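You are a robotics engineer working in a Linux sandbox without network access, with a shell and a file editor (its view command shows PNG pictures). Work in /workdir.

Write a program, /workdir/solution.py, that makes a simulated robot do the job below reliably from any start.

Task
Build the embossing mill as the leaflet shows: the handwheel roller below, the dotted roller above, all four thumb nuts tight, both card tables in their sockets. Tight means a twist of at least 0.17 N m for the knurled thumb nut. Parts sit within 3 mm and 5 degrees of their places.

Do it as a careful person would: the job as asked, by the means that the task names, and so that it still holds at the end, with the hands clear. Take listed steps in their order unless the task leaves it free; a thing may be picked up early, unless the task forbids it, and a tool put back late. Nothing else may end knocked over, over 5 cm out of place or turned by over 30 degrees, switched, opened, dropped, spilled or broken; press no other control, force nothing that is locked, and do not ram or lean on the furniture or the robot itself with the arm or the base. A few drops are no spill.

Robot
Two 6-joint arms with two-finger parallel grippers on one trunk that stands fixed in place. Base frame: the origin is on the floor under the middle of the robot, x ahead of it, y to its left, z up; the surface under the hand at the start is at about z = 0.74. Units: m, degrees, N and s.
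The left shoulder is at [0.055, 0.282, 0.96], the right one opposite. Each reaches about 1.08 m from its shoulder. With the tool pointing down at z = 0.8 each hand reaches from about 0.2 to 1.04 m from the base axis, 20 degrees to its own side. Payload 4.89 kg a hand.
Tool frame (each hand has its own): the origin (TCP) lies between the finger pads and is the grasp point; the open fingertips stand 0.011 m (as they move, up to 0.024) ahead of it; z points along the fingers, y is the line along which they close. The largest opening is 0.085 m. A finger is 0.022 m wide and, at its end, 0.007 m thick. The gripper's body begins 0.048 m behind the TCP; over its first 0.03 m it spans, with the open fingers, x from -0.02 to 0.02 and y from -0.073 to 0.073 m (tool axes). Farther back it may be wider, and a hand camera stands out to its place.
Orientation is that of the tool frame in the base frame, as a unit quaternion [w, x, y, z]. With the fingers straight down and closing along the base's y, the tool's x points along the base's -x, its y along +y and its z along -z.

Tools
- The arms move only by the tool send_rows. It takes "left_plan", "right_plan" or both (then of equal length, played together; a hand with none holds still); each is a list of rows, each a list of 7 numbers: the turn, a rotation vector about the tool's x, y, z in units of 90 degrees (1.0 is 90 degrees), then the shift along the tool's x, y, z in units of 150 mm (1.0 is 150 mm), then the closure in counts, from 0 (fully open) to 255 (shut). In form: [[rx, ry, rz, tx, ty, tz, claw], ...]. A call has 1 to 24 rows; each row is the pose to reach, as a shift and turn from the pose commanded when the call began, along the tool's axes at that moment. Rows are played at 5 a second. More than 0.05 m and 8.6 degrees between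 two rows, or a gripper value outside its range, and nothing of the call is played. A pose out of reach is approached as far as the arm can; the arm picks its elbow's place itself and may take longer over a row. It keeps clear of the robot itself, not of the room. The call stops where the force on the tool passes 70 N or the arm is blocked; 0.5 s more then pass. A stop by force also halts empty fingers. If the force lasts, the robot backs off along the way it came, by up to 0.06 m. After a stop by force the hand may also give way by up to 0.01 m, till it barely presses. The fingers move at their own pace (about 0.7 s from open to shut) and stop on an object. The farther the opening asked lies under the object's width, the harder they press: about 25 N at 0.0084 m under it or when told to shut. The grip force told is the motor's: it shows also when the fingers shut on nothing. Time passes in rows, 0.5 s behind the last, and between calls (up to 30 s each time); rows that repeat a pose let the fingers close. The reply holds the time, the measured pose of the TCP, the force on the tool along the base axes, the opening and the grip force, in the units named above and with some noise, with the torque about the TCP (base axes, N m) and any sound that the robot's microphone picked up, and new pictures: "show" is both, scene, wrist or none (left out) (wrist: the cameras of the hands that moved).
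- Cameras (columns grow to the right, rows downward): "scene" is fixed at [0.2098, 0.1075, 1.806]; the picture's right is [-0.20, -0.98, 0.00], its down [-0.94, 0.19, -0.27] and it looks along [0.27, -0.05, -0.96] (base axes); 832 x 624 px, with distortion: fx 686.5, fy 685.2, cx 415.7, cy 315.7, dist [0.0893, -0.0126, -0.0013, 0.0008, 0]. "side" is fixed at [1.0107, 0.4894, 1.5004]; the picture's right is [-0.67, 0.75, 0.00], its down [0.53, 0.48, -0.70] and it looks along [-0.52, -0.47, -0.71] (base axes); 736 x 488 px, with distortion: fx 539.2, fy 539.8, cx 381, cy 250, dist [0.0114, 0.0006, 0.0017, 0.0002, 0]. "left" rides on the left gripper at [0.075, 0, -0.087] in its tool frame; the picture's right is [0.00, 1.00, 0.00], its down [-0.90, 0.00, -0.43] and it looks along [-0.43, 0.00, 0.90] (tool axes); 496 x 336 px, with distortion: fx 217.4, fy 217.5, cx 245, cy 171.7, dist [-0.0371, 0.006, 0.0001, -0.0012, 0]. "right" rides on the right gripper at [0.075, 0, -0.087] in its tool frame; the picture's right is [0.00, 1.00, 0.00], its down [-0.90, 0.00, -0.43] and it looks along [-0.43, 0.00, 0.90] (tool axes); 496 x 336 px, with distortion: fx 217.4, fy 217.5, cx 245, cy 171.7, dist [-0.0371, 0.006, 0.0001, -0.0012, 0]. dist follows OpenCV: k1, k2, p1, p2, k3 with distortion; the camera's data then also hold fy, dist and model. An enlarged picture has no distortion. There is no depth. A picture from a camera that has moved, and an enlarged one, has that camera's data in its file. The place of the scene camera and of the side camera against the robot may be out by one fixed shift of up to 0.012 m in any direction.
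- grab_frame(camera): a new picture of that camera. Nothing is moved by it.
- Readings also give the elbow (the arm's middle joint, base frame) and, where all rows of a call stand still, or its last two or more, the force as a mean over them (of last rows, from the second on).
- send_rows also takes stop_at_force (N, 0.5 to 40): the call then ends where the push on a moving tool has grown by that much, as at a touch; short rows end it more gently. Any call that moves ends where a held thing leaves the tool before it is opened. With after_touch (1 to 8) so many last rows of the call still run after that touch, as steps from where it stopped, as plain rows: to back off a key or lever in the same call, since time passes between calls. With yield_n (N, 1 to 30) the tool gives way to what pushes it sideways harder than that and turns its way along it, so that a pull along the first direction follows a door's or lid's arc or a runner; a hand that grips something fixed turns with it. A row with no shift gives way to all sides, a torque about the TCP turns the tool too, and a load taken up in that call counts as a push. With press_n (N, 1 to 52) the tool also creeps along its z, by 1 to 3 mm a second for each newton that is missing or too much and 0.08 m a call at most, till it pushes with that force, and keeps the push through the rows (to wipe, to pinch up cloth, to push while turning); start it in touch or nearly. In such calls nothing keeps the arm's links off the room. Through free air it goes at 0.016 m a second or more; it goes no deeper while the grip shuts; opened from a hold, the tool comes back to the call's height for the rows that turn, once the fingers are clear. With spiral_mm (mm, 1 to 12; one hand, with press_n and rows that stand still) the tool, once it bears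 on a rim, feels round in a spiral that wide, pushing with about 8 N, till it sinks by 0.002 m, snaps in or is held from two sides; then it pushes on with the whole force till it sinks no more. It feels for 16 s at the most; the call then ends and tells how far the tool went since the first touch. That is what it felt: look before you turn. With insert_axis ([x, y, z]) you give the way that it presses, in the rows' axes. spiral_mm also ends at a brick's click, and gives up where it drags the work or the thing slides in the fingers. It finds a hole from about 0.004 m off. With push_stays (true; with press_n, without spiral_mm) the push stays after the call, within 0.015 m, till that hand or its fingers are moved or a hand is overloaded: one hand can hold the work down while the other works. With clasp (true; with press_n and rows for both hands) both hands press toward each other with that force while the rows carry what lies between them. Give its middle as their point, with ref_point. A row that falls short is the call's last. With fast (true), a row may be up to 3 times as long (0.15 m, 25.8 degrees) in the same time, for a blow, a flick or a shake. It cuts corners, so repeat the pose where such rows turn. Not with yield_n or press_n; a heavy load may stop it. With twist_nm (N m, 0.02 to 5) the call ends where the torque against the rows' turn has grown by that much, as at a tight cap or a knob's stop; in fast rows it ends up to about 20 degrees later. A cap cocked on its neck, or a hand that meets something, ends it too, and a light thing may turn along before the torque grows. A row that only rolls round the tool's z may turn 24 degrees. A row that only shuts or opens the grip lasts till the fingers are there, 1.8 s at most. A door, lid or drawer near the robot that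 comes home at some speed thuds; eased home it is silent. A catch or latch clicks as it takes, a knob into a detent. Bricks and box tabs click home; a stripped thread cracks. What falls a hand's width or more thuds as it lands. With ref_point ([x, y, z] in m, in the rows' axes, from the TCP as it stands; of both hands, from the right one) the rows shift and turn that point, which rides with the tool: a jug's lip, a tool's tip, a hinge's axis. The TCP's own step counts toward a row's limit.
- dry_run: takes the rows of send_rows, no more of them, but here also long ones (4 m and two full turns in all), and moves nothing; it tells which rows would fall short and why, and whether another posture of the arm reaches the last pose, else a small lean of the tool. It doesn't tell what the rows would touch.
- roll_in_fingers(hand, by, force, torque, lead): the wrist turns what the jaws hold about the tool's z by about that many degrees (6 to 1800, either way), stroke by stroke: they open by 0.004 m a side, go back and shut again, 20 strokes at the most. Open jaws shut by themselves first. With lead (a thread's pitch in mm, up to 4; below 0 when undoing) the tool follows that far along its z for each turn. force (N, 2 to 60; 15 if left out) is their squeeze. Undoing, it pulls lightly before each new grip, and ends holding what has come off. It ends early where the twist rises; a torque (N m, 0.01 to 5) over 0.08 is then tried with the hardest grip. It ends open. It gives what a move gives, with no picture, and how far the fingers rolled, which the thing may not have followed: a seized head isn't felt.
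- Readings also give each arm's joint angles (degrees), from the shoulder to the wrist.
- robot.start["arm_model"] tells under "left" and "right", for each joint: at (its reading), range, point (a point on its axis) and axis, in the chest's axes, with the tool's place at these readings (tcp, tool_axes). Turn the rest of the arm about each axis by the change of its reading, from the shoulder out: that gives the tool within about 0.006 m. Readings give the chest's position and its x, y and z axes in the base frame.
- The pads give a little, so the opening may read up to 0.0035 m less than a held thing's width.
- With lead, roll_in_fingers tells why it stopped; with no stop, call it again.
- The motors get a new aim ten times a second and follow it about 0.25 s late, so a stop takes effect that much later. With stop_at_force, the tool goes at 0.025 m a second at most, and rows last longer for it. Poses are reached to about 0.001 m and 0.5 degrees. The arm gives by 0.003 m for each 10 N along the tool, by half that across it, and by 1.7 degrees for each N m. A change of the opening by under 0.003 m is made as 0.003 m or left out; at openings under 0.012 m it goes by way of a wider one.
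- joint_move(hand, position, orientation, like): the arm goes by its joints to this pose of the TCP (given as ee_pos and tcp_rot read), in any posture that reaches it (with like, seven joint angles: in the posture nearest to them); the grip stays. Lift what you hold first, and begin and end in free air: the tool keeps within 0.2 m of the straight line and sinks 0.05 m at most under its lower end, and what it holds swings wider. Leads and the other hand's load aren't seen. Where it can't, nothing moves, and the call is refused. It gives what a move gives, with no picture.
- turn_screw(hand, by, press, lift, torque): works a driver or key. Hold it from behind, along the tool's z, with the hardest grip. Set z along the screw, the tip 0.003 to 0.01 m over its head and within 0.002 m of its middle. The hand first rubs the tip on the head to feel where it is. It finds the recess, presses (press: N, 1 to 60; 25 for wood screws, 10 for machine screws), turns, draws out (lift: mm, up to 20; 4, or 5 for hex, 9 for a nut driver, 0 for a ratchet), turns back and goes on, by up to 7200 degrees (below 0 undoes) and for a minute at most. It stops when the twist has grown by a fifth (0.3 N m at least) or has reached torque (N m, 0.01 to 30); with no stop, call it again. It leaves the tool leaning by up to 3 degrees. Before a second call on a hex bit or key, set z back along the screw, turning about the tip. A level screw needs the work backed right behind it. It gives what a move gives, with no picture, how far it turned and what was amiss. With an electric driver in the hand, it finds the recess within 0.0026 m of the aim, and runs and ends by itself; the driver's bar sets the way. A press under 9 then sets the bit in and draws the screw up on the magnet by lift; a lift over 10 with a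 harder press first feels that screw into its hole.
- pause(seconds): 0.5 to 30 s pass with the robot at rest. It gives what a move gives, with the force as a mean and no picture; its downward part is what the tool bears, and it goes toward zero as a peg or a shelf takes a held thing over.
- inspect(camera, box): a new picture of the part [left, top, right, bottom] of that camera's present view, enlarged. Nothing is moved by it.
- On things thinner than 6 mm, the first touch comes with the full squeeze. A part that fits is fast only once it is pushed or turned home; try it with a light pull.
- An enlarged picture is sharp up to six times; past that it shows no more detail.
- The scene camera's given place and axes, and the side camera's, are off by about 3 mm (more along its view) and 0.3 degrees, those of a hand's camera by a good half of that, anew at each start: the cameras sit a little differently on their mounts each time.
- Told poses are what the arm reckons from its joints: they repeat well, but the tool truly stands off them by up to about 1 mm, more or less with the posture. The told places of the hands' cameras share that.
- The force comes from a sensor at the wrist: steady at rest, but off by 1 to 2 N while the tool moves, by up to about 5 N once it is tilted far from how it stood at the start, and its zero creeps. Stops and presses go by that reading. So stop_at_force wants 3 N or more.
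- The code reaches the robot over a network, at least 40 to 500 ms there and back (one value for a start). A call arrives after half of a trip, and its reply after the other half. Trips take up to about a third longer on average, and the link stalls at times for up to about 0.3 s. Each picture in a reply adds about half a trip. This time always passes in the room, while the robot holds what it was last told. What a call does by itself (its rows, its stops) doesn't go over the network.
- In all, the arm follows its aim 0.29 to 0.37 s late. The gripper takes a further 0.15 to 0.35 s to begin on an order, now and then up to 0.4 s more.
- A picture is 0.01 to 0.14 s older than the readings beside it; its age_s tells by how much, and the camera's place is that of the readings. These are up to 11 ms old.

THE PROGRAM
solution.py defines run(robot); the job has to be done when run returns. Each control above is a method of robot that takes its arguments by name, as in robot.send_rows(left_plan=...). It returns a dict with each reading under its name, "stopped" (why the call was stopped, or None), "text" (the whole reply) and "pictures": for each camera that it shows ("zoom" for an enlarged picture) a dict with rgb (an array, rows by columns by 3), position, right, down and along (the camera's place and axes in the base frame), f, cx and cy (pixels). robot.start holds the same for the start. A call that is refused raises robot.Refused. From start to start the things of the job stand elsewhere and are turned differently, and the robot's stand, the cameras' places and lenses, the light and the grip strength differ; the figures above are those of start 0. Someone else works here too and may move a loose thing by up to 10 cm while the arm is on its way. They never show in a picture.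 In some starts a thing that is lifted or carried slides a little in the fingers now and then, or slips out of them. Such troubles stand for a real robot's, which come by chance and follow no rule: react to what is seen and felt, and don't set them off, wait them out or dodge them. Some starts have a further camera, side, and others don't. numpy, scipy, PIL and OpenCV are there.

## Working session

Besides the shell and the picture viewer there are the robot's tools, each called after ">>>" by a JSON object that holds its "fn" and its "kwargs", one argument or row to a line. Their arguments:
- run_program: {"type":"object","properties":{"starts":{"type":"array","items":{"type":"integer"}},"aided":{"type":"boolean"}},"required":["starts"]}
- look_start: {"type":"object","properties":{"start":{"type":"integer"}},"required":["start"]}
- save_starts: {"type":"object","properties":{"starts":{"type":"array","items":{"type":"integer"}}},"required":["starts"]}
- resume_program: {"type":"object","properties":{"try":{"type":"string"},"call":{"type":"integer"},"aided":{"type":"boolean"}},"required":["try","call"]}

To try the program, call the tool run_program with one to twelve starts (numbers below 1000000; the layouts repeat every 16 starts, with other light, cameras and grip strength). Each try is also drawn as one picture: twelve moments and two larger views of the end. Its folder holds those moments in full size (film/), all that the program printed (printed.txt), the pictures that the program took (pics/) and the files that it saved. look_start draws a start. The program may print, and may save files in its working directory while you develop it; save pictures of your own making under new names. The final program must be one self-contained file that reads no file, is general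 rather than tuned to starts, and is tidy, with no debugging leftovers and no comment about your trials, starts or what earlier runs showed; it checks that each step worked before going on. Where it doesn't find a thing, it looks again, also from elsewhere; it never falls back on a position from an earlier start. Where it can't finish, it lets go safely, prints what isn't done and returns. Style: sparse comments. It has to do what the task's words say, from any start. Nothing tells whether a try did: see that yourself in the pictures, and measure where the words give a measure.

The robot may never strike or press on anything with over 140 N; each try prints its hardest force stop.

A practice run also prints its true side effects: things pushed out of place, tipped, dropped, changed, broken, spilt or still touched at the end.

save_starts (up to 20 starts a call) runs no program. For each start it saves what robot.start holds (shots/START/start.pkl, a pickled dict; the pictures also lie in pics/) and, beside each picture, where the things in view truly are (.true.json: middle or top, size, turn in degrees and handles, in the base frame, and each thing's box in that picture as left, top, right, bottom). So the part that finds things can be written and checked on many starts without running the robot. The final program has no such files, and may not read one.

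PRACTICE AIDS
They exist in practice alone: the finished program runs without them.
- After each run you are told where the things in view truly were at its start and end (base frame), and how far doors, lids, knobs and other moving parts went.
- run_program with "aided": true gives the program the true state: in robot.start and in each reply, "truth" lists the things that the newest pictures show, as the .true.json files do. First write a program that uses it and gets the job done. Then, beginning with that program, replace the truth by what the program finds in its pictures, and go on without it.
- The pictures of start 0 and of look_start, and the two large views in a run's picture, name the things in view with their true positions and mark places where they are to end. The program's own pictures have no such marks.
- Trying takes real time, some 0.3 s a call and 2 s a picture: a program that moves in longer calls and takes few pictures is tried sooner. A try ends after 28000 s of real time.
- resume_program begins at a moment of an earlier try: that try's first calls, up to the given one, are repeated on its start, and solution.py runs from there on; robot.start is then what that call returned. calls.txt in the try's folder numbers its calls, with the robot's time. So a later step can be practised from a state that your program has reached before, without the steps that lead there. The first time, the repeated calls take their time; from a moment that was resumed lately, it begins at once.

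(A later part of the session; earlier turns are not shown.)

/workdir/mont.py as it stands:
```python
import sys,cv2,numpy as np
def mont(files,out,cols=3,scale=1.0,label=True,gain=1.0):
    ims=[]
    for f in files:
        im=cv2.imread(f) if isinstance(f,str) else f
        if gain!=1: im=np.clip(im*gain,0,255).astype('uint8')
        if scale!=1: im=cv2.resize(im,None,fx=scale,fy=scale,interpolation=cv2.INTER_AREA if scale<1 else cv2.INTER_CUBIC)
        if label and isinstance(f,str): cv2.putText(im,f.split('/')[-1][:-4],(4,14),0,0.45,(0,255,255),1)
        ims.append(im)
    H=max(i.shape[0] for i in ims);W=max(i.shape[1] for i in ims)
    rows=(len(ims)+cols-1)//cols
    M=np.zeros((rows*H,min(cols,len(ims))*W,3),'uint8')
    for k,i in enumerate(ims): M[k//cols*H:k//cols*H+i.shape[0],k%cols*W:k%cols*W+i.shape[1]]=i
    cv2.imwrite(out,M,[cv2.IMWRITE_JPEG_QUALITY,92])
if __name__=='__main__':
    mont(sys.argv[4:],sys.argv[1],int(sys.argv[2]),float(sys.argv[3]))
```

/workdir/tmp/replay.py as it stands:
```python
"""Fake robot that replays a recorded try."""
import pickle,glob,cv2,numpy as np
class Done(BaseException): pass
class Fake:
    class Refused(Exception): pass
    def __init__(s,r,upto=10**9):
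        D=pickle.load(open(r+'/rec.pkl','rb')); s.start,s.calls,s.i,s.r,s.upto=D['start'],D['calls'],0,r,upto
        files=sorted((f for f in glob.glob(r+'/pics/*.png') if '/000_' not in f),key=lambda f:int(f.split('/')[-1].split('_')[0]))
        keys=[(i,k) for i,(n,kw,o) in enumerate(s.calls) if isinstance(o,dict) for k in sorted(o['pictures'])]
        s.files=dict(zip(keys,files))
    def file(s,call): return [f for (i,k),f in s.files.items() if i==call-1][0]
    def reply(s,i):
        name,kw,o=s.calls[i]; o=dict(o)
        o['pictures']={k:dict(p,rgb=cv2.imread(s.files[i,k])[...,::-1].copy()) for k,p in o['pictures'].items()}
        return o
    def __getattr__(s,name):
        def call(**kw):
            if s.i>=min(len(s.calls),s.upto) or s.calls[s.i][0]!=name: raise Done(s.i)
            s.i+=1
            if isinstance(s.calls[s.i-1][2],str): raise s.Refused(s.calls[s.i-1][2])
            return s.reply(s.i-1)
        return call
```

```bash
cd /workdir && cat src/a_geom.py src/b_models.py
```

```text
"""Builds the embossing mill: finds each part by its edges, sets it in place and checks it."""
import functools
import itertools
from collections import namedtuple

import cv2
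import numpy as np
from scipy import ndimage
from scipy.linalg import block_diag
from scipy.spatial.distance import cdist
from scipy.spatial.transform import Rotation

MM = 1e-3
EX, EY, EZ = np.eye(3)
HANDS = ("left", "right")
RNG = np.random.default_rng(0)
DOWN = np.diag([-1.0, 1.0, -1.0])
WIDEST, HAND_LENGTH, WRIST_AHEAD, WRIST_ASIDE = 0.085, 0.242, 0.1, 0.133


# ---------------------------------------------------------------- poses (4 x 4, metres)

def unit(v):
    v = np.asarray(v, float)
    return v / np.maximum(np.linalg.norm(v, axis=-1, keepdims=True), 1e-12)


def turn(axis, degrees):
    return Rotation.from_rotvec(unit(axis) * np.radians(degrees)).as_matrix()


def pose(p=(0, 0, 0), rot=None):
    out = np.eye(4)
    out[:3, 3] = p
    if rot is not None:
        out[:3, :3] = rot
    return out


def inv(t):
    return pose(-t[:3, :3].T @ t[:3, 3], t[:3, :3].T)


def apply(t, points):
    return np.asarray(points) @ t[:3, :3].T + t[:3, 3]


def shifted(t, by):
    return pose(t[:3, 3] + by, t[:3, :3])


def nudged(t, delta):
    """The pose shifted by delta[:3] and turned about its own origin by the vector delta[3:]."""
    return pose(t[:3, 3] + delta[:3], Rotation.from_rotvec(delta[3:]).as_matrix() @ t[:3, :3])


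def rotvec(a, b):
    return Rotation.from_matrix(b[:3, :3] @ a[:3, :3].T).as_rotvec()


def angle(a, b):
    return np.degrees(np.linalg.norm(rotvec(a, b)))


def gap(a, b):
    return np.linalg.norm(a[:3, 3] - b[:3, 3])


def between(u, v):
    return np.degrees(np.arccos(np.clip(unit(u) @ unit(v), -1, 1)))


def swing(u, v):
    """The smallest turn that takes direction u to direction v."""
    axis = np.cross(u, v)
    if np.linalg.norm(axis) < 1e-9:
        axis = np.cross(u, EX if abs(u[0]) < 0.9 else EY)
    return turn(axis, between(u, v))


def heading(v):
    return np.degrees(np.arctan2(v[1], v[0]))


def box(middle, half):
    return middle + np.array(list(itertools.product((-1, 1), repeat=3))) * half


# ---------------------------------------------------------------- shapes (given in mm)

class Shape:
    """Boxes and rods that fill a part, and the edges that a camera sees on it."""

    def __init__(self, size):
        self.size = size * MM
        self.boxes, self.rods, self.rounds = [], [], []
        self.points, self.tangents = np.zeros((0, 3)), np.zeros((0, 3))
        self.weights = np.zeros(0)

    def add(self, points, tangents, weight):
        self.points = np.vstack([self.points, points * MM])
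        self.tangents = np.vstack([self.tangents, np.broadcast_to(tangents, points.shape)])
        self.weights = np.r_[self.weights, np.full(len(points), weight)]

    def line(self, a, b, step=3.0, weight=1.0):
        a, b = np.array(a, float), np.array(b, float)
        n = max(1, int(np.linalg.norm(b - a) / step))
        self.add(a + np.outer((np.arange(n) + 0.5) / n, b - a), unit(b - a), weight)

    def arc(self, centre, u, v, radius, degrees=360, n=16, weight=1.0):
        a = np.radians(degrees) * (np.arange(n)[:, None] + 0.5) / n
        self.add(centre + radius * (np.cos(a) * u + np.sin(a) * v), np.cos(a) * v - np.sin(a) * u, weight)

    def frame(self, lo, hi, z, inset=0.0, step=3.0, weight=1.0):
        for x in (lo[0], hi[0]):
            self.line((x, lo[1] + inset, z), (x, hi[1] - inset, z), step, weight)
        for y in (lo[1], hi[1]):
            self.line((lo[0] + inset, y, z), (hi[0] - inset, y, z), step, weight)

    def box(self, lo, hi, edges=True, step=3.0):
        lo, hi = np.minimum(lo, hi).astype(float), np.maximum(lo, hi).astype(float)
        self.boxes.append(((lo + hi) / 2 * MM, (hi - lo) / 2 * MM))
        if edges:
            self.frame(lo, hi, lo[2], step=step)
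            self.frame(lo, hi, hi[2], step=step)
            for x, y in itertools.product((lo[0], hi[0]), (lo[1], hi[1])):
                self.line((x, y, lo[2]), (x, y, hi[2]), step)

    def rod(self, centre, axis, half, radius, step=3.0, weight=1.0):
        centre = np.array(centre, float)
        self.rods.append((centre * MM, axis, half * MM, radius * MM))
        n = max(2, int(2 * half / step))
        along = np.outer((np.arange(n) + 0.5) / n * 2 * half - half, np.eye(3)[axis])
        if weight:
            self.rounds.append(((centre + along) * MM, np.eye(3)[axis], radius * MM, weight))

    def outline(self, eye):
        """Edge points, tangents and weights, with the silhouettes of the rods as seen from eye."""
        points, tangents, weights = [self.points], [self.tangents], [self.weights]
        for spine, axis, radius, weight in self.rounds:
            out = eye - spine[0]
            out -= axis * (out @ axis)
            c = min(radius / max(np.linalg.norm(out), 1e-6), 1.0)
            for side in (-1, 1):
                points.append(spine + radius * (c * unit(out) + side * np.sqrt(1 - c * c) * np.cross(axis, unit(out))))
                tangents.append(np.broadcast_to(axis, spine.shape))
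                weights.append(np.full(len(spine), weight))
        return np.vstack(points), np.vstack(tangents), np.concatenate(weights)

    def hides(self, eye, points, grow):
        """Which points lie behind or inside this shape (grown by so much), seen from eye."""
        ray = points - eye
        ray = np.where(np.abs(ray) < 1e-9, 1e-9, ray)
        hidden = np.zeros(len(points), bool)
        for centre, half in self.boxes:
            a, b = (centre - half - grow - eye) / ray, (centre + half + grow - eye) / ray
            near, far = np.minimum(a, b).max(1), np.maximum(a, b).min(1)
            hidden |= (near < far) & (near < 1) & (far > 0)
        for centre, axis, half, radius in self.rods:
            across = [k for k in range(3) if k != axis]
            o, d = (eye - centre)[across], ray[:, across]
            dd, od = (d * d).sum(1), d @ o
            root = np.sqrt(np.maximum(od * od - dd * (o @ o - (radius + grow) ** 2), 0))
            a, b = [(centre[axis] + s * (half + grow) - eye[axis]) / ray[:, axis] for s in (-1, 1)]
            near = np.maximum((-od - root) / dd, np.minimum(a, b))
            far = np.minimum((-od + root) / dd, np.maximum(a, b))
            hidden |= (near < far) & (near < 1) & (far > 0)
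        return hidden

    def distance(self, points):
        """Signed distance of points from the shape."""
        best = np.full(len(points), np.inf)
        offsets = [np.abs(points - centre) - half for centre, half in self.boxes]
        for centre, axis, half, radius in self.rods:
            d = points - centre
            offsets.append(np.c_[np.abs(d[:, axis]) - half, np.linalg.norm(np.delete(d, axis, 1), axis=1) - radius])
        for q in offsets:
            best = np.minimum(best, np.linalg.norm(np.maximum(q, 0), axis=1) + np.minimum(q.max(1), 0))
        return best

    def height(self, points, floor):
        """The top of the boxes over each point, or the floor."""
        top = np.zeros(len(points)) + floor
        for centre, half in self.boxes:
            over = (np.abs(points[:, :2] - centre[:2]) < half[:2]).all(1)
            top[over] = np.maximum(top[over], centre[2] + half[2])
        return top

    def skin(self):
        return self.dotted(4 * MM)

    def dotted(self, step):
        """Points spread over the surface."""
        def spread(half):
            return np.linspace(-half, half, int(np.ceil(2 * half / step)) + 1)

        out = []
        for centre, half in self.boxes:
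            grid = np.stack(np.meshgrid(*[spread(h) for h in half]), -1).reshape(-1, 3)
            out.append(centre + grid[(np.abs(grid) > half - 1e-9).any(1)])
        for centre, axis, half, radius in self.rods:
            a = np.linspace(0, 2 * np.pi, 4 * int(np.ceil(1.6 * radius / step)), endpoint=False)
            ring = np.insert(radius * np.c_[np.cos(a), np.sin(a)], axis, 0, 1)
            out += [centre + ring + s * np.eye(3)[axis] for s in spread(half)]
        return np.vstack(out)


def block_shape(height, grooves):
    s, h = Shape(40), height / 2
    s.box((-39, -10, -h), (39, 10, h), edges=False)
    for face, end in itertools.product((-1, 1), repeat=2):
        z, groove = face * h, 5.1 if face in grooves else 0
        s.line((39 * end, -10, z), (39 * end, 10, z), 2)
        s.line((39 * end, 10 * face, -h), (39 * end, 10 * face, h))
        s.arc((28 * end, 0, z), EX, EY, 3.4)
        for k in (-1, 1):
            s.line((groove * k, 10 * end, z), (39 * k, 10 * end, z))
        if groove:
            s.line((groove * end, -10, z), (groove * end, 10, z), 1.5)
            s.arc((0, 10 * end, z), EX, -face * EZ, groove, 180, 10)
    return s


def roller_shape(wheel):
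    s = Shape(90)
    s.rod((0, 0, 0), 1, 58.4, 13)
    for k in (-1, 1):
        end = 98 if wheel and k < 0 else 82
        s.arc((0, 58.4 * k, 0), EX, EZ, 13, n=28)
        s.arc((0, 59.4 * k, 0), EX, EZ, 12, n=28)
        s.rod((0, k * (59.4 + end) / 2, 0), 1, (end - 59.4) / 2, 5)
        s.arc((0, end * k, 0), EX, EZ, 4.8)
        if wheel:
            s.arc((0, -106 + 7.5 * k, 0), EX, EZ, 21.8, n=36)
    if wheel:
        s.rod((0, -106, 0), 1, 6.5, 22.6)
    return s


def nut_shape():
    s = Shape(11)
    s.rod((0, 0, 1.5), 2, 4.4, 11.1, 1.5)
    s.rod((0, 0, 1.5), 2, 5, 10.6, weight=0)
    s.rod((0, 0, -5), 2, 1.5, 7, 1.5)
    for z, radius, n in ((6.5, 10.7, 40), (-2.9, 11.1, 40), (-6.5, 7, 24), (6.5, 3.9, 24), (-6.5, 3.5, 20)):
        s.arc((0, 0, z), EX, EY, radius, n=n)
    return s


def table_shape():
    s = Shape(56)
    s.box((-12, -30, -23.5), (12, 30, 5.5))
    s.box((-25, -56, 5.5), (25, 56, 9.5))
    for k in (-1, 1):
        s.box((-25, 52 * k, 9.5), (25, 56 * k, 23.5), step=2.5)
    return s


def base_shape():
    s = Shape(90)
    s.box((-62, -86, 0), (62, 86, 18), edges=False)
    s.box((-64, -88, 2), (64, 88, 16), edges=False)
    for k, z in itertools.product((-1, 1), (2, 16)):
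        s.rod((62 * k, 0, z), 1, 84, 2, 5, 0.5)
        s.rod((0, 86 * k, z), 0, 60, 2, 5, 0.5)
    for e in (-1, 1):
        x = 42 * e
        s.frame((x - 12.5, -30.5), (x + 12.5, 30.5), 28, 1, 2.5)
        s.frame((x - 16.5, -34.5), (x + 16.5, 34.5), 28, 3, 2.5)
        for k in (-1, 1):
            s.box((x + 12.5 * k, -34.5, 18), (x + 16.5 * k, 34.5, 28), edges=False)
            s.box((x - 12.5, 30.5 * k, 18), (x + 12.5, 34.5 * k, 28), edges=False)
            s.rod((28 * e, 70 * k, 48), 2, 30, 2.9)
            s.rod((28 * e, 70 * k, 85.5), 2, 7.5, 3.0, 1.5)
            s.arc((28 * e, 70 * k, 94), EX, EY, 2.1, n=8)
    return s


def fingertip(width):
    """How far the fingertips stand ahead of the TCP at this opening."""
    return np.sqrt((57.15 * MM) ** 2 - (width / 2 - 5.5 * MM) ** 2) - 32.5 * MM


@functools.lru_cache(64)
def gripper_shape(width, camera=False):
    s, w, tip = Shape(100), width / MM / 2, fingertip(width) / MM
    for k in (-1, 1):
        s.box((-11, w * k, tip - 38), (11, (w + 7) * k, tip), edges=False)
        s.box((-8, (w + 7) * k, tip - 40), (8, (w + 13) * k, tip - 7), edges=False)
        s.box((-14, w * k, tip - 58), (14, (w + 33) * k, tip - 40), edges=False)
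        s.box((-19, 0.4 * w * k, -92), (19, (62 + w / 4) * k, tip - 58), edges=False)
    s.box((-19, -40, -100), (19, 40, -47), edges=False)
    s.box((-56, -17, -123), (-30, 17, -84), edges=False)
    if camera:
        s.box((30, -17, -120), (93, 17, -83), edges=False)
    s.rod((0, 0, -150), 2, 50, 39, weight=0)
    return s


def board_shape():
    s = Shape(400)
    s.box((-225, -380, -9), (105, 380, 0), edges=False)
    return s


def cradles_shape():
    s = Shape(200)
    for y, k in itertools.product((-183, -47, 47, 183), (-1, 1)):
        s.box((-145, y - 6, 0), (-145 + 16 * k, y + 6, 20), edges=False)
        s.box((-145 + 6 * k, y - 6, 20), (-145 + 16 * k, y + 6, 30), edges=False)
    return s


# ---------------------------------------------------------------- the kinds of part

Grasp = namedtuple("Grasp", "at width cost")
Colour = namedtuple("Colour", "red_over_green green_over_blue darkest brightest tolerance")
OCHRE, RED = Colour(0.25, 0.63, 4.0, 5.4, 0.23), Colour(0.8, -0.07, 3.8, 5.1, 0.25)
STEEL, SLATE = Colour(-0.05, -0.06, 4.1, 4.9, 0.145), Colour(-0.01, -0.02, 3.5, 4.6, 0.14)
SILVER, CREAM = Colour(0.02, 0.0, 4.3, 5.5, 0.19), Colour(0.04, 0.11, 4.7, 5.7, 0.15)
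GREEN = Colour(-0.35, 0.11, 4.3, 5.7, 0.185)


def grasps_at(point, axis, width, depths, asides=(0,)):
    """Tool poses in a part's frame that close on a point along an axis, from all round it."""
    first, width = EX if abs(axis[2]) > 0.9 else EZ, width * MM
    for a, sign in itertools.product(np.arange(0, 360, 7.5), (1, -1)):
        y, z = sign * axis, turn(axis, a) @ first
        centred = pose(np.array(point) * MM - z * fingertip(width), np.c_[np.cross(y, z), y, z])
        for depth, aside in itertools.product(depths, asides):
            cost = 0.2 * np.linalg.norm(point) + (max(depths) - depth) * (1 + 0.2 * abs(aside)) + 0.05 * aside ** 2
            yield Grasp(centred @ pose((aside * MM, 0, depth * MM)), width, cost)


class Kind:
    """A kind of part: its looks, the ways it can lie, its grips, and its places on the base (mm)."""

    def __init__(self, name, shape, colour, rests, twins, grips, slots, entry, axis=None, push=10, rise=0):
        self.name, self.shape, self.skin, self.colour, self.rests = name, shape, shape.skin, colour, rests
        self.axis, self.push, self.entry, self.rise = axis, push, entry * MM, rise * MM
        self.twins = [pose(rot=t) for t in twins]
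        self.slots = [pose(np.array(s) * MM) for s in slots]
        self.grasps = [g for grip in grips for g in grasps_at(*grip)]

    def leans(self):
        """Ways to lean on something that look different, some 20 degrees apart."""
        if self.axis is not None:
            return [turn(EX, a) for a in (range(-30, 31, 10) if self.axis == 1 else range(0, 181, 20))]
        ups = [turn(EZ, 137.5 * i) @ (np.sqrt(1 - z * z), 0, z) for i, z in enumerate(np.linspace(-0.99, 0.99, 80))]
        return [swing(up, EZ) for up in ups if np.argmax([apply(t, up) @ (1, 0, 1) for t in self.twins]) == 0]

    def squared(self, at):
        """The same pose, with a round part spun about its axis till its x is level and its z points up."""
        if self.axis is None or abs(at[2, self.axis]) > 0.9999:
            return at
        axis = at[:3, self.axis]
        x = unit(np.cross(axis, EZ))
        y = axis if self.axis == 1 else np.cross(axis, x)
        return pose(at[:3, 3], np.c_[x, y, np.cross(x, y)])

    def sits(self, at, place, rise=0.0):
        """Whether a part at this pose is on a place, or up to so much above it."""
        turns = [angle(at, place @ t) if self.axis is None else between(at[:3, self.axis], (place @ t)[:3, self.axis])
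                 for t in self.twins]
        nearest = shifted(place, EZ * np.clip(at[2, 3] - place[2, 3], 0, rise))
        return min(turns) < (12 if self.rise else 4) and gap(at, nearest) < 2.7 * MM

    def stances(self, rest):
        """The turns about the vertical of one way to lie that look different."""
        own = [rest @ t[:3, :3] @ rest.T for t in self.twins]
        period = 360 / sum(t[2, 2] > 0.999 for t in own)
        n = int(np.ceil(np.radians(period) * self.shape.size / (4.5 * MM)))
        return [turn(EZ, period * i / n) @ rest for i in range(n)]


def make_kinds():
    """The kinds in the order of the leaflet. A grip is: point, closing axis, width, fingertip depths, side steps."""
    same, half = np.eye(3), [np.eye(3), turn(EZ, 180)]
    lying = [same, turn(EX, 90), turn(EY, 90), turn(EX, 180)]

    def block(name, height, grooves, colour, z):
        depths = (6, 3, 0, -2)
        grips = [((x, 0, 0), EY, 20, depths) for x in (0, -14, 14, -28, 28)]
        grips += [((0, 0, 0), EX, 78, depths)] + [((x, 0, 0), EZ, height, depths) for x in (-16, 16)]
        both = len(grooves) == 2
        return Kind(name, block_shape(height, grooves), colour, lying[:3] if both else lying,
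                    half + [turn(EX, 180), turn(EY, 180)] * both, grips, [(0, 70, z), (0, -70, z)], 94 - z + height / 2)

    def roller(name, wheel, colour, z):
        grips = [((0, y - 10 * wheel, 0), EX, 26, (8, 6, 4)) for y in (0, -15, 15, -30, 30)]
        twins = [same] if wheel else half
        return Kind(name, roller_shape(wheel), colour, [same], twins, grips, [(0, 0, z)], 13, axis=1)

    spins = [turn(EZ, a) for a in range(0, 360, 15)]
    nut = Kind("thumb nut", nut_shape(), SILVER, [same] + [turn(EX, a) for a in (40, 90, 180)], spins,
               [((0, 0, 1.5), t[:, 1], 21.8, (5, 3.5, 2, 0.5), (0, -4, 4, -8, 8)) for t in spins[:12]],
               [(x, y, 86.5) for x in (-28, 28) for y in (70, -70)], 8, axis=2, rise=6)
    table = Kind("card table", table_shape(), CREAM,
                 [same] + [turn(EX, a) for a in (13, 45, 90)] + [turn(EY, a) for a in (20, 65, 90, 180)], half,
                 [((x, y, 17), EY, 4.5, (6, 4, 2, 0)) for x in (-14, 14) for y in (-54, 54)]
                 + [((0, y, 7.5), EX, 50, (8,)) for y in (0, -25, 25)]
                 + [((0, 0, -12), EX, 24, (6, 2)), ((0, 0, -12), EY, 60, (6, 2))],
                 [(-42, 0, 41.5), (42, 0, 41.5)], 10, push=5)
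    return [block("lower block", 20, (1,), OCHRE, 28), roller("handwheel roller", True, STEEL, 38),
            block("spacer block", 26, (-1, 1), SLATE, 51), roller("dotted roller", False, OCHRE, 64),
            block("bearing cap", 16, (-1,), RED, 72), nut, table]


BASE, BOARD, CRADLES, KINDS = base_shape(), board_shape(), cradles_shape(), make_kinds()
NUT, TABLE = KINDS[-2:]
```

```bash
cd /workdir && awk '$2>250 && $2<560' runs/030_start411/calls.txt | awk '{printf "%s:%s:%s  ", $1,$2,$4} END{print ""}' | fold -w 200; ls runs/030_start411/pics | head -5; ls runs/030_start411/film; grep -n "doesn't go" -B40 -A5 runs/023_start256/log.txt | cut -c1-220 | head -90
```

```text
126:250.9:send_rows  127:251.0:inspect  128:258.2:dry_run  129:261.8:send_rows  130:263.6:send_rows  131:263.6:inspect  132:266.7:send_rows  133:268.2:send_rows  134:270.0:send_rows  135:271.5:send_ro
ws  136:273.6:send_rows  137:273.6:inspect  138:274.0:inspect  139:276.8:send_rows  140:276.9:inspect  141:277.3:inspect  142:278.6:send_rows  143:283.2:send_rows  144:284.5:send_rows  145:286.1:send_
rows  146:287.5:send_rows  147:288.6:send_rows  148:288.7:inspect  149:289.2:dry_run  150:292.6:send_rows  151:292.6:inspect  152:294.6:send_rows  153:294.7:inspect  154:300.6:dry_run  155:302.8:send_
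rows  156:304.1:send_rows  157:304.2:inspect  158:307.1:send_rows  159:308.4:send_rows  160:310.2:send_rows  161:311.9:send_rows  162:314.3:send_rows  163:314.3:inspect  164:314.7:inspect  165:316.1:s
end_rows  166:316.2:inspect  167:316.5:inspect  168:317.9:send_rows  169:327.7:send_rows  170:329.0:send_rows  171:330.6:send_rows  172:331.8:send_rows  173:333.0:send_rows  174:333.1:inspect  175:337
.3:send_rows  176:337.4:dry_run  177:340.4:send_rows  178:340.4:inspect  179:342.4:send_rows  180:342.5:inspect  181:348.8:dry_run  182:352.1:send_rows  183:353.5:send_rows  184:353.6:inspect  185:356
.4:send_rows  186:357.8:send_rows  187:359.5:send_rows  188:361.3:send_rows  189:365.6:send_rows  190:365.7:inspect  191:366.1:inspect  192:367.5:send_rows  193:367.6:inspect  194:368.1:inspect  195:3
69.4:send_rows  196:376.7:send_rows  197:378.0:send_rows  198:379.6:send_rows  199:380.7:send_rows  200:381.9:send_rows  201:381.9:inspect  202:382.4:dry_run  203:385.8:send_rows  204:385.8:inspect  2
05:388.1:send_rows  206:388.1:inspect  207:392.4:dry_run  208:395.9:send_rows  209:397.8:send_rows  210:397.8:inspect  211:400.9:send_rows  212:402.3:send_rows  213:404.0:send_rows  214:405.6:send_row
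s  215:410.5:send_rows  216:412.0:send_rows  217:412.1:inspect  218:412.5:inspect  219:414.4:send_rows  220:414.5:inspect  221:414.8:inspect  222:416.1:send_rows  223:420.0:send_rows  224:428.5:send_r
ows  225:430.2:send_rows  226:430.3:inspect  227:430.7:inspect  228:432.0:send_rows  229:432.1:inspect  230:432.5:inspect  231:433.8:send_rows  232:437.6:send_rows  233:449.4:send_rows  234:451.2:send
_rows  235:451.2:inspect  236:451.6:inspect  237:452.9:send_rows  238:453.0:inspect  239:453.4:inspect  240:454.7:send_rows  241:458.6:send_rows  242:465.5:send_rows  243:467.2:send_rows  244:467.5:dr
y_run  245:468.9:send_rows  246:472.2:send_rows  247:473.8:send_rows  248:477.6:send_rows  249:478.8:send_rows  250:480.3:send_rows  251:480.4:dry_run  252:482.4:send_rows  253:484.7:send_rows  254:48
4.8:inspect  255:484.9:inspect  256:486.9:send_rows  257:487.0:inspect  258:487.2:inspect  259:521.3:send_rows  260:521.4:inspect  261:521.7:inspect  262:522.0:inspect  263:522.3:inspect  264:522.5:in
spect  265:522.6:inspect  266:522.8:inspect  267:522.9:inspect  268:523.0:inspect  269:523.1:inspect  270:523.3:inspect  271:549.3:dry_run  272:552.9:send_rows  273:552.9:inspect  274:554.9:send_rows 
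 275:555.0:inspect  
000_left.json
000_left.png
000_right.json
000_right.png
000_scene.json
00_0s.png
01_80s.png
02_184s.png
03_328s.png
04_521s.png
05_834s.png
06_1225s.png
07_1625s.png
08_2071s.png
09_2609s.png
10_3255s.png
11_3977s.png
402- 233    411        fit feel_load s0.61 d[-0.1  1.9  5.8] a8.9
403- 233    411        fit feel_load s0.75 d[-0.1  0.4  0.3] a1.0
404- 233    411        fit feel_load s0.60 d[-0.5  1.8  6.3] a9.0
405- 233    411     = feel_load . cpu 0.2
406- 233    411        held [ 0.1 -0.1 11.9] [ 127.2 -127.1   -0.3]
407- 234    411    = aim [ 0.1 -0.2 76.1] z[  0.    0.3 -57.3] h-180.0 cpu 0.3
408- 234    411       drift [ 0.2 -0.2] -0.04 [0.6, 261.74]
409- 235    413    - send l 2  [ 0.2 -0.6 91.9] z[ -0.4   0.5 -57.3] h-179.9 w25.5 g31 [-0.1  0.4 -3.6] 
410- 235    413    lower [ 0.1 -0.2 76.1] z[  0.    0.3 -57.3] h-180.0 4
411- 236    417     - send l 18 {'stop_at_force': 4} [ 0.3 -0.8 79.2] z[ -0.4   0.  -57.3] h-179.9 w25.5 g31 [-0.2  0.2 -2.6] stopped in row 17 (left hand): the force on the tool changed by as much as was asked; the 
412- 237    424     - send l 2 {'press_n': 10, 'spiral_mm': 4} [-1.2 -1.1 79. ] z[  0.7   0.6 -57.3] h-179.9 w25.5 g31 [ 1.7 -0.8 -1.7] stopped in row 2 (left hand): it sank and bears again, or is held from two sides; th
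413- 237    424    = lower False cpu 0.0
414- 238    425    - send l 5  [-1.3 -0.7 95.4] z[  0.7   0.7 -57.3] h-179.8 w25.5 g31 [-0.2  0.2 -3.6] 
415- 238    425    aim [ 0.  0. 64.]
416- 238    425     feel_load
417- 239    425        fit feel_load s0.73 d[-0.2 -0.2  0.4] a0.7
418- 239    425        fit feel_load s0.75 d[-0.2 -0.1  0.9] a0.2
419- 239    425        fit feel_load s0.75 d[-0.1 -0.1  1.2] a0.2
420- 239    425        fit feel_load s0.74 d[-0.2 -0.1  0.8] a0.3
421- 239    425     = feel_load . cpu 0.2
422- 239    425        held [ 0.2  0.1 11.4] [ 127.1 -126.6   -1. ]
423- 240    425    = aim [ 0.  -0.3 75.5] z[  0.    0.9 -57.3] h-179.8 cpu 0.3
424- 240    425       drift [-0.  -0.3] -0.06 [0.61, 259.68]
425- 241    427    - send l 2  [ 0.3 -1.1 93.7] z[ -0.1   0.9 -57.3] h-179.9 w25.5 g31 [ 0.   0.1 -3.5] 
426- 241    427    aim [ 0.  0. 64.]
427- 241    427     feel_load
428- 242    427        fit feel_load s0.74 d[-0.2 -0.1  0.6] a0.6
429- 242    427        fit feel_load s0.75 d[-0.3 -0.2 -0. ] a0.3
430- 242    427        fit feel_load s0.75 d[-0.2 -0.1  0.7] a0.8
431- 242    427        fit feel_load s0.75 d[-0.2 -0.2 -0.1] a0.2
432- 242    427     = feel_load . cpu 0.2
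433- 242    427        held [ 0.3  0.2 10.8] [ 127.1 -127.    -0.4]
434- 243    427    = aim [ 0.1 -0.1 75.1] z[  0.    0.4 -57.3] h-180.0 cpu 0.3
435- 243    427       drift [-0.2 -0.4] -0.03 [0.58, 261.94]
436- 244    429    - send l 2  [-0.5  0.3 90.7] z[  0.1   0.3 -57.3] h-179.9 w25.5 g32 [ 0.2  0.1 -3.3] 
437- 244    429    lower [ 0.1 -0.1 75.1] z[  0.    0.4 -57.3] h-180.0 5
438- 245    432     - send l 18 {'stop_at_force': 4} [-0.4  0.4 79.1] z[  0.1   0.5 -57.3] h-179.9 w25.5 g31 [-0.1  0.1 -1.7] stopped in row 16 (left hand): the force on the tool changed by as much as was asked; the 
439- 246    450     - send l 2 {'press_n': 10, 'spiral_mm': 5} [ 0.1  0.1 78.1] z[  0.5  -0.6 -57.3] h-177.7 w26.2 g32 [-9.4  2.6  9. ]  the left tool went since the first touch: [0.0001, -0.0003, -0.0008]
440- 246    450    = lower False cpu 0.1
441- 247    452    - send l 5  [ 2.7  0.4 89.8] z[  0.7  -0.7 -57.3] h-176.4 w25.8 g32 [ 0.1 -0.3 -3.7] 
442: 247    452    TROUBLE insert the dotted roller doesn't go into its place
443: 247    452   TROUBLE fit_one the dotted roller doesn't go into its place
444- 247    452  clear_hand
445- 247    452   plan dotted roller None . .
446- 248    452   = plan <cost 3 w26/0 at[ 0.2  0.3 10.8] tilt0 goal [-140.  280.   17.] z[ 0.  -0.  57.3] h-59.9> cpu 0.1
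447- 248    452   lay_down [-140.  280.   17.] z[ 0.  -0.  57.3] h-59.9 0.0250
448- 249    453    - send l 3  [  2.7   0.6 132.2] z[  0.7  -0.7 -57.3] h-176.4 w25.8 g31 [ 0.4  0.  -3.7] 
```

```bash
cd /workdir && cat mk.sh; ls tmp/*.py | head -80; cat pics.py; cat brief.sh; ls src
```

```text
cd /workdir; cat src/[a-g]_*.py > solution.py; for f in "$@"; do cat tmp/$f.py >> solution.py; done; python3 -c "import solution" && wc -l solution.py
tmp/dev.py
tmp/ex3.py
tmp/ex4.py
tmp/ex5.py
tmp/ex6.py
tmp/ex7.py
tmp/ex8.py
tmp/ex_mix.py
tmp/ex_tight.py
tmp/ex_torque.py
tmp/exlib.py
tmp/final_v1.py
tmp/lay.py
tmp/lib.py
tmp/meas.py
tmp/models0.py
tmp/mont.py
tmp/ortho.py
tmp/replay.py
tmp/rl.py
tmp/t1.py
tmp/t10.py
tmp/t11.py
tmp/t12.py
tmp/t13.py
tmp/t14.py
tmp/t15.py
tmp/t16.py
tmp/t17.py
tmp/t18.py
tmp/t19.py
tmp/t2.py
tmp/t20.py
tmp/t21.py
tmp/t22.py
tmp/t23.py
tmp/t24.py
tmp/t25.py
tmp/t26.py
tmp/t27.py
tmp/t28.py
tmp/t29.py
tmp/t3.py
tmp/t30.py
tmp/t31.py
tmp/t32.py
tmp/t33.py
tmp/t34.py
tmp/t35.py
tmp/t36.py
tmp/t37.py
tmp/t38.py
tmp/t39.py
tmp/t4.py
tmp/t40.py
tmp/t41.py
tmp/t42.py
tmp/t43.py
tmp/t44.py
tmp/t45.py
tmp/t46.py
tmp/t47.py
tmp/t48.py
tmp/t49.py
tmp/t5.py
tmp/t50.py
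tmp/t51.py
tmp/t52.py
tmp/t53.py
tmp/t54.py
tmp/t55.py
tmp/t56.py
tmp/t57.py
tmp/t6.py
tmp/t7.py
tmp/t8.py
tmp/t9.py
tmp/vis.py
"""pics.py OUT COLS SCALE RUN:call,call ... -> montage of the pictures of those calls"""
import sys; sys.path.insert(0,'tmp')
from replay import *
from mont import mont
fs=[]
for a in sys.argv[4:]:
    r,cs=a.split(':'); F=Fake(glob.glob('runs/'+r.replace('_','_start'))[0]); fs+=[F.file(int(c)) for c in cs.split(',')]
mont(fs,sys.argv[1],int(sys.argv[2]),float(sys.argv[3]))
# brief.sh RUN FROM TO : the log without moves and survey lists
awk -v a=${2:-0} -v b=${3:-99999} '$1>=a && $1<=b' runs/${1/_/_start}/log.txt | grep -v " - send\| - dry\|feel_load\| aim \|drift\| held \[\|TROUBLE fit_one\| = examine\|  plan \|clear_hand\| lower \|= seen_in\| fit_one\|     <" | sed 's/  */ /g' | cut -c1-${4:-170}
a_geom.py
b_models.py
c_fit.py
d_find.py
e_arm.py
f_plan.py
g_job.py
```

```bash
cd /workdir && sed -n 300,402p runs/023_start256/log.txt | cut -c1-260 | grep -v "fit feel_load\|feel_load$\|= feel_load"; sed -n 448,560p runs/023_start256/log.txt | cut -c1-240 | grep -v "fit feel_load\|feel_load$\|= feel_load"
```

```text
 188    340      fit pick s0.77 d[0.2 0.3 0.3] a0.0
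 189    343    - send l 10 {'stop_at_force': 6} [ 11.  172.7  22. ] z[ -0.1   0.4 -57.3] h26.2 w84.7 g0 [0.1 0.1 0.5] 
 190    344    - send l 1  [ 10.9 172.7  22.1] z[ -0.1   0.4 -57.3] h26.2 w77.9 g34 [ 0.2 -0.1  0.5] 
 191    346    - send l 5 {'stop_at_force': 18} [ 10.8 172.7  37.5] z[ -0.1   0.4 -57.3] h26.2 w77.9 g34 [ 0.2  0.3 -0.6] 
 191    346   insert [ 0. 70. 51.]
 192    348    - send l 5  [ 10.7 173.6 128.3] z[ -0.1   0.4 -57.3] h26.2 w77.9 g34 [-0.2  0.5 -0.1] 
 193    352    - send l 20  [  1.1  71.  127.7] z[  0.   -0.2 -57.3] h-179.9 w77.9 g34 [ 0.1  0.4 -0.2] 
 194    353    - send l 1  [  1.1  71.1 127.8] z[  0.   -0.2 -57.3] h-179.9 w77.9 g34 [-0.1  0.5 -0.1] 
 194    353    aim [ 0. 70. 51.]
 195    353        held [0.3 0.2 9.8] [127.3 127.2   0. ]
 196    353    = aim [ 0.  70.  60.7] z[  0.   -0.  -57.3] h180.0 cpu 0.3
 196    353       drift [-0.2 -0.3] 0.01 [0.58, 331.8]
 197    355    - send l 2  [ -0.5  69.5 121.7] z[  0.1   0.2 -57.3] h-179.9 w77.9 g33 [-0.2  0.4 -0.3] 
 197    355    aim [ 0. 70. 51.]
 198    355        held [0.1 0.2 9.8] [127.3 127.1   0.1]
 199    355    = aim [-0.2 69.8 60.7] z[  0.   -0.1 -57.3] h180.0 cpu 0.3
 199    355       drift [-0.4 -0.3] 0.05 [0.57, 323.43]
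 200    357    - send l 2  [ -0.4  69.6 119.4] z[ -0.   -0.3 -57.3] h-179.9 w77.9 g34 [-0.2  0.4  0. ] 
 200    357    lower [-0.2 69.8 60.7] z[  0.   -0.1 -57.3] h180.0 3
 201    365     - send l 2 {'press_n': 10, 'spiral_mm': 3} [-0.6 70.7 61.5] z[  0.   -0.4 -57.3] h-179.9 w77.9 g34 [ 0.7 -0.7  0.3] stopped in row 2 (left hand): it sank and bears again, or is held from two sides; the comm the left tool went since the first to
 201    365    = lower True cpu 0.0
 202    366    - send l 1  [-0.6 70.7 61.5] z[  0.   -0.4 -57.3] h-179.9 w85.1 g0 [0.  0.2 0.4] 
 203    368    - send l 4  [-0.5 70.7 96.6] z[  0.   -0.4 -57.3] h-179.9 w85.1 g0 [-0.2  0.1 -0.1] 
 204    369   - send l 2  [ -0.4  70.8 118.2] z[  0.   -0.4 -57.3] h-179.9 w85.1 g0 [ 0.   0.1 -0.5] 
 205    370   - send l 2  [ -0.4  70.8 118.1] z[  0.   -0.4 -57.3] h-179.9 w85.1 g0 [-0.2  0.  -0.2] 
 205    370   seen_in_place spacer block [ 0. 70. 51.]
 206    370      fit settled s0.75 d[-0.   0.6  0.6] a0.1
 206    370      fit settled s0.77 d[-0.   0.6 -2.4] a0.2
 206    370      fit settled s0.77 d[-0.   0.6 -2.4] a0.2
 206    370      fit settled s0.77 d[-0.   0.6 -2.4] a0.2
 206    370   = seen_in_place True cpu 0.3
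 206    370  fit_one dotted roller 0.0000
 206    370   examine <dotted roller [-144.9  114.8   24.8] z[ 0.   0.4 57.3] h89.7 s0.59>
 208    374    - send l 13  [-77.  115.  168.2] z[-16.9  -0.1 -54.7] h90.1 w85.1 g0 [ 0.4 -0.4 -0.1] 
 210    376    - send l 6  [-171.4  114.8  181. ] z[ 17.9   0.3 -54.4] h90.1 w85.1 g0 [ 0.4  0.2 -0.2] 
 211    376      identified <dotted roller [-145.   115.    26.5] z[ 0.  -0.2 57.3] h90.0 s0.60>
 211    376   = examine <dotted roller [-145.   115.    26.5] z[ 0.  -0.2 57.3] h90.0 s0.60> cpu 3.1
 211    376   plan dotted roller [-145.   115.    26.5] z[ 0.  -0.2 57.3] h90.0 . . 0.0000
 212    376   = plan <cost 4 w26/42 at[ 0.   0.  16.2] tilt0 goal [-0.4 -0.3 64. ] z[-0.   0.  57.3] h90.1> cpu 0.5
 212    376   pick <dotted roller [-145.   115.    26.5] z[ 0.  -0.2 57.3] h90.0 s0.60> <cost 4 w26/42 at[ 0.   0.  16.2] tilt0 goal [-0.4 -0.3 64. ] z[-0.   0.  57.3] h90.1>
 213    383    - send l 13  [-145.3  113.9  118.3] z[ -0.4   0.3 -57.3] h179.9 w85.1 g0 [0.1 0.2 0.6] 
 214    384    - send l 2  [-144.9  114.8   87.9] z[  0.3   0.2 -57.3] h179.9 w42.6 g0 [0.3 0.5 0.5] 
 215    384      fit pick s0.70 d[ 0.4 -0.1 -0.2] a0.1
 216    388    - send l 11 {'stop_at_force': 6} [-144.9  114.9   41.9] z[ -0.4  -0.1 -57.3] h179.9 w42.6 g0 [ 0.1 -0.1  0.1] 
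 217    389    - send l 1  [-145.3  114.9   41.8] z[ -0.4  -0.1 -57.3] h179.9 w25.5 g32 [-1.5 -0.1  0.1] 
 218    391    - send l 5 {'stop_at_force': 18} [-145.4  115.    57. ] z[ -0.4  -0.1 -57.3] h179.9 w25.5 g31 [ 0.1  0.1 -3.8] 
 218    391   insert [ 0.  0. 64.]
 219    392    - send l 4  [-144.8  114.8  136.8] z[ -0.4  -0.1 -57.3] h179.9 w25.5 g31 [ 0.   0.1 -3.9] 
 220    394    - send l 6  [ -0.9   0.5 134.5] z[ -0.    0.2 -57.3] h-179.5 w25.5 g32 [-0.2  0.5 -3.5] 
 220    394    aim [ 0.  0. 64.]
 221    394        held [ 0.7  0.1 15.7] [ 125.7 -125.9   -3.2]
 222    394    = aim [ 0.1 -0.3 79.8] z[  0.    2.9 -57.2] h179.9 cpu 0.3
 222    394       drift [-0.  -0.2] 0.01 [0.59, 251.53]
 223    396    - send l 5  [ 0.4 -0.  98.5] z[  0.2   2.8 -57.2] h179.6 w25.5 g32 [ 0.1  0.3 -2.8] 
 223    396    aim [ 0.  0. 64.]
 224    396        held [ 0.3  0.2 11.5] [-127.2  127.3   -0.1]
 225    396    = aim [ 0.3 -0.  75.9] z[  0.   -0.1 -57.3] h179.9 cpu 0.3
 225    396       drift [ 0.2 -0.3] -0.02 [0.59, 268.95]
 226    398    - send l 2  [-0.  -0.2 91.7] z[  0.   -0.1 -57.3] h-179.9 w25.5 g31 [ 0.2  0.1 -3.3] 
 226    398    lower [ 0.3 -0.  75.9] z[  0.   -0.1 -57.3] h179.9 3
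 227    402     - send l 18 {'stop_at_force': 4} [ 0.1 -0.4 79. ] z[  0.   -0.1 -57.3] h-179.9 w25.5 g31 [ 0.3 -0.1 -1.7] stopped in row 16 (left hand): the force on the tool changed by as much as was asked; the 
 228    408     - send l 2 {'press_n': 10, 'spiral_mm': 3} [-1.3 -1.8 79.3] z[  1.   -0.1 -57.3] h-179.9 w25.5 g32 [ 1.   0.3 -2.7] stopped in row 2 (left hand): it sank and bears again, or is held from two sides; the comm the left tool went since the first to
 228    408    = lower False cpu 0.0
 229    410    - send l 5  [-1.6 -1.4 94.8] z[  1.   -0.1 -57.3] h-179.9 w25.5 g32 [ 0.   0.3 -4. ] 
 229    410    aim [ 0.  0. 64.]
 230    410        held [ 0.4 -0.1 11.7] [ 127.  -126.7   -1. ]
 231    410    = aim [-0.1  0.1 75.9] z[  0.    0.9 -57.3] h-179.9 cpu 0.3
 231    410       drift [ 0.  -0.2] -0.03 [0.61, 253.84]
 232    411    - send l 2  [ 0.2 -0.  94.2] z[  0.2   0.7 -57.3] h-179.9 w25.5 g32 [-0.1 -0.2 -3.5] 
 232    411    aim [ 0.  0. 64.]
 249    453    - send l 3  [  2.7   0.6 132.2] z[  0.7  -0.7 -57.3] h-176.4 w25.8 g31 [ 0.4  0.  -3.7] 
 250    458    - send l 20  [-104.5  209.6  131.6] z[  0.4  -0.6 -57.3] h66.1 w25.8 g32 [ 0.4  0.1 -3.5] 
 251    460    - send l 6  [-140.4  278.9  131.5] z[  0.4  -0.4 -57.3] h30.2 w25.8 g31 [ 0.3  0.  -3.6] 
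 252    461    - send l 4  [-140.3  280.4   52.3] z[  0.1  -0.5 -57.3] h30.2 w25.8 g31 [ 0.2  0.1 -3.4] 
 253    466    - send l 20 {'stop_at_force': 4} [-140.   280.    32.8] z[  0.1  -0.5 -57.3] h30.2 w25.5 g31 [ 0.6  0.1 -3.6] 
 254    468    - send l 20 {'stop_at_force': 4} [-140.   280.1   27.8] z[ -0.1  -0.2 -57.3] h30.2 w25.5 g32 [ 0.1  0.2 -3.1] stopped in row 9 (left hand): the force on the tool changed by as much as was asked; the c
 255    470    - send l 1  [-139.9  280.1   27.8] z[ -0.1  -0.2 -57.3] h30.2 w35.0 g0 [0.3 0.1 0. ] 
 256    471    - send l 4  [-139.9  280.    63. ] z[  0.   -0.3 -57.3] h30.2 w35.0 g0 [ 0.3  0.  -0.2] 
 256    471  search dotted roller 1
 256    471   search_mill dotted roller
 258    473    - send l 3  [-139.8  280.1  118. ] z[  0.2  -0.3 -57.3] h30.2 w85.1 g0 [ 0.4  0.1 -0.2] 
 259    476    - send l 11  [ 68.8  -1.8 202.1] z[-17.    0.4 -54.7] h89.7 w85.1 g0 [0.2 0.5 0.1] 
 262    478    - send l 6  [-35.8  -0.6 213.5] z[ 17.8  -0.2 -54.5] h90.1 w85.1 g0 [0.3 0.6 0.2] 
 264    478      fit settled s0.00 d[ 0.7 -2.  -0.4] a0.4
 264    478      fit settled s0.00 d[ 3.5 -7.9  5.5] a3.2
 264    478      fit settled s0.00 d[ 4.1 -3.6  4.6] a1.3
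 264    478      fit settled s0.00 d[  0.2  -3.  -24.5] a0.5
 264    478      identified <dotted roller [-1.8 -4.1 67.6] z[ 0.1  2.9 57.2] h89.0 s0.00>
 265    484   - send l 16  [175.9 520.9 350.6] z[ -0.2  -0.1 -57.3] h90.4 w85.1 g0 [ 0.  -0.2  0.1] 
 268    484   survey
 276    484       <dotted roller [-142.1  278.2   14.3] z[-1.1  2.  57.3] h119.3 s0.51>
 276    484       <card table [  54.3 -297.6   23.7] z[-2.1  0.  57.3] h-93.3 s0.60>
 276    484       <card table [ 41.  377.8  23.2] z[-0.4  1.1 57.3] h94.5 s0.53>
 276    484       <bearing cap [-43.1 339.8   8.7] z[ 1.3 -0.1 57.3] h-125.3 s0.67>
 276    484       <bearing cap [-129.4 -266.     8. ] z[-0.  -0.  57.3] h-109.3 s0.61>
 276    484       <thumb nut [-72.1 152.6   6.7] z[ 1.1  2.9 57.2] h90.0 s0.53>
 276    484       <thumb nut [101.3 236.7   6.3] z[ 4.4  0.7 57.1] h90.0 s0.52>
 276    484       <thumb nut [-14.9 258.8   6.7] z[ 2.3  2.  57.2] h90.0 s0.51>
 276    484       <thumb nut [ 112.9 -247.8    0.9] z[43.7  0.2 37. ] h180.0 s0.47>
 276    484  fit_one dotted roller 0.0000
 276    484   examine <dotted roller [-142.1  278.2   14.3] z[-1.1  2.  57.3] h119.3 s0.51>
 278    510    - send l 11  [-75.  279.2 157.6] z[-16.9   0.2 -54.7] h90.0 w85.1 g0 [0.5 0.3 0. ] 
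 280    512    - send l 6  [-168.7  277.4  169.8] z[ 17.8   0.1 -54.5] h90.3 w85.1 g0 [ 1.   0.5 -0.2] 
 281    512      identified <dotted roller [-142.4  277.8   11.9] z[ 0.   0.  57.3] h119.5 s0.53>
 281    512   = examine <dotted roller [-142.4  277.8   11.9] z[ 0.   0.  57.3] h119.5 s0.53> cpu 3.0
 281    512   plan dotted roller [-142.4  277.8   11.9] z[ 0.   0.  57.3] h119.5 . . 0.0000
 282    512   = plan <cost 3 w26/42 at[ 0.   0.  16.2] tilt0 goal [-0.  -0.1 64. ] z[-0.   0.  57.3] h-90.1> cpu 0.8
 282    512   pick <dotted roller [-142.4  277.8   11.9] z[ 0.   0.  57.3] h119.5 s0.53> <cost 3 w26/42 at[ 0.   0.  16.2] tilt0 goal [-0.  -0.1 64. ] z[-0.   0.  57.3] h-90.1>
 283    518    - send l 9  [-142.4  278.3  118.6] z[ -0.1  -0.2 -57.3] h29.0 w85.1 g0 [ 0.4  0.  -0.4] 
 284    520    - send l 3  [-141.9  278.4   73.3] z[  0.1   0.3 -57.3] h29.8 w42.2 g0 [0.4 0.  0. ] 
 285    520      fit pick s0.42 d[ 0.5 -0.7 -0.4] a0.2
 286    523    - send l 11 {'stop_at_force': 6} [-142.3  276.9   27.2] z[ -0.1  -0.2 -57.3] h29.9 w42.2 g0 [-0.2  0.3  0. ] 
 287    525    - send l 1  [-142.4  276.9   27.2] z[ -0.1  -0.2 -57.3] h30.0 w25.1 g32 [-0.1  0.   1.1] 
 288    526    - send l 5 {'stop_at_force': 18} [-142.2  276.3   42.6] z[ -0.2  -0.2 -57.3] h29.9 w25.1 g31 [ 0.1 -0.1 -3.8] 
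 288    526   insert [ 0.  0. 64.]
 289    528    - send l 5  [-142.   276.6  136.3] z[ -0.2  -0.2 -57.3] h29.9 w25.1 g31 [ 0.   0.3 -4.1] 
 290    533    - send l 20  [ -7.   11.8 135.1] z[ -0.1   0.3 -57.3] h172.0 w25.1 g31 [ 0.4  0.3 -3.8] 
 291    534    - send l 2  [ -0.1  -1.2 134.6] z[ -0.1   0.3 -57.3] h179.6 w25.1 g31 [ 0.4  0.5 -3.8] 
 291    534    aim [ 0.  0. 64.]
 292    534        held [ 1.4  0.2 15.6] [-126.9 -126.1    1.7]
 293    534    = aim [ 0.6  0.7 79.8] z[  0.    1.5 -57.3] h179.6 cpu 0.3
 293    534       drift [ 0.4 -0.2] -0.05 [0.61, 248.1]
 294    536    - send l 5  [ 0.9  1.1 98.3] z[  0.    1.1 -57.3] h179.6 w25.1 g31 [ 0.2  0.1 -3.5] 
 294    536    aim [ 0.  0. 64.]
 295    536        held [ 1.1  0.4 11. ] [-126.9 -126.8    0.9]
 296    536    = aim [ 0.5  0.6 75.2] z[ -0.    0.8 -57.3] h179.9 cpu 0.2
 296    536       drift [ 0.  -0.3] -0.04 [0.58, 268.56]
 297    538    - send l 2  [-0.2  0.5 91. ] z[  0.    1.1 -57.3] h-179.9 w25.1 g32 [ 0.2 -0.1 -3.5] 
 297    538    lower [ 0.5  0.6 75.2] z[ -0.    0.8 -57.3] h179.9 3
 298    542     - send l 18 {'stop_at_force': 4} [-0.1  0.7 77.7] z[ -0.    0.5 -57.3] h-179.9 w25.1 g32 [ 0.8  0.4 -3.2] stopped in row 18 (left hand): the force on the tool changed by as much as was asked; the 
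 299    549     - send l 2 {'press_n': 10, 'spiral_mm': 3} [-1.   1.1 78. ] z[  0.7   0.6 -57.3] h-179.9 w25.1 g32 [ 1.2  0.2 -2.4] stopped in row 2 (left hand): it sank and bears again, or is held from two sides; the comm the left tool wen
 299    549    = lower False cpu 0.0
 300    550    - send l 5  [-1.2  1.2 93.9] z[  0.7   0.6 -57.3] h-179.9 w25.1 g32 [ 0.3  0.5 -4. ] 
 300    550    aim [ 0.  0. 64.]
 301    550        held [ 0.9  0.3 10.4] [-126.9 -126.6    1.1]
 302    550    = aim [ 0.4  0.4 74.5] z[ -0.    1.  -57.3] h179.9 cpu 0.3
 302    550       drift [ 0.1 -0.3] -0.04 [0.62, 266.3]
 303    552    - send l 2  [ 0.8  0.4 93. ] z[ -0.2   0.8 -57.3] h180.0 w25.1 g31 [ 0.3  0.3 -4. ] 
 303    552    aim [ 0.  0. 64.]
 304    552        held [ 0.6  0.2 10.4] [-127.2 -126.6    0.8]
 305    552    = aim [ 0.4  0.3 74.6] z[  0.    0.7 -57.3] h179.7 cpu 0.2
 305    552       drift [ 0.2 -0.1] -0.05 [0.58, 263.72]
 306    554    - send l 2  [-0.5 -0.1 90.9] z[ -0.1   0.9 -57.3] h179.4 w25.1 g31 [ 0.2  0.3 -4. ] 
 306    554    lower [ 0.4  0.3 74.6] z[  0.    0.7 -57.3] h179.7 4
 307    557     - send l 18 {'stop_at_force': 4} [ 0.1 -0.  77.5] z[ -0.1   0.7 -57.3] h179.6 w25.1 g31 [ 0.3  0.2 -1.7] stopped in row 17 (left hand): the force on the tool changed by as much as was asked; the 
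 308    575     - send l 2 {'press_n': 10, 'spiral_mm': 4} [-0.8 -1.1 76.9] z[  1.    1.7 -57.3] h179.2 w25.1 g31 [ 3.4 -0.4  6.4]  the left tool went since the first touch: [-0.0006, -0.0016, -0.0006]
 308    575    = lower True cpu 0.1
 309    577    - send l 1  [-0.8 -1.  76.9] z[  1.    1.7 -57.3] h179.2 w35.0 g0 [ 0.4  0.5 -0.1] 
 310    578    - send l 4  [ -2.3  -1.8 108.5] z[  0.6   1.9 -57.3] h178.3 w35.0 g0 [ 0.4  0.1 -0.1] 
 311    580   - send l 2  [ -2.3  -1.9 131.1] z[  0.5   1.9 -57.3] h178.3 w35.0 g0 [ 0.8  0.4 -0.7] 
 312    581   - send l 2  [ -2.4  -1.9 130.9] z[  0.5   1.9 -57.3] h178.3 w35.0 g0 [ 0.5  0.2 -0.8] 
 312    581   seen_in_place dotted roller [ 0.  0. 64.]
 313    581      fit settled s0.67 d[-0.5 -1.3  1. ] a0.5
 313    581      fit settled s0.71 d[-0.6 -1.3 -0.8] a1.7
 313    581      fit settled s0.71 d[-0.6 -1.3 -0.8] a1.7
 313    581      fit settled s0.71 d[-0.6 -1.3 -0.8] a1.7
 313    581   = seen_in_place True cpu 0.2
 313    581  fit_one bearing cap 0.0000
 313    581   examine <bearing cap [-43.2 339.    8.6] z[ 0.8  0.6 57.3] h-125.8 s0.67>
```

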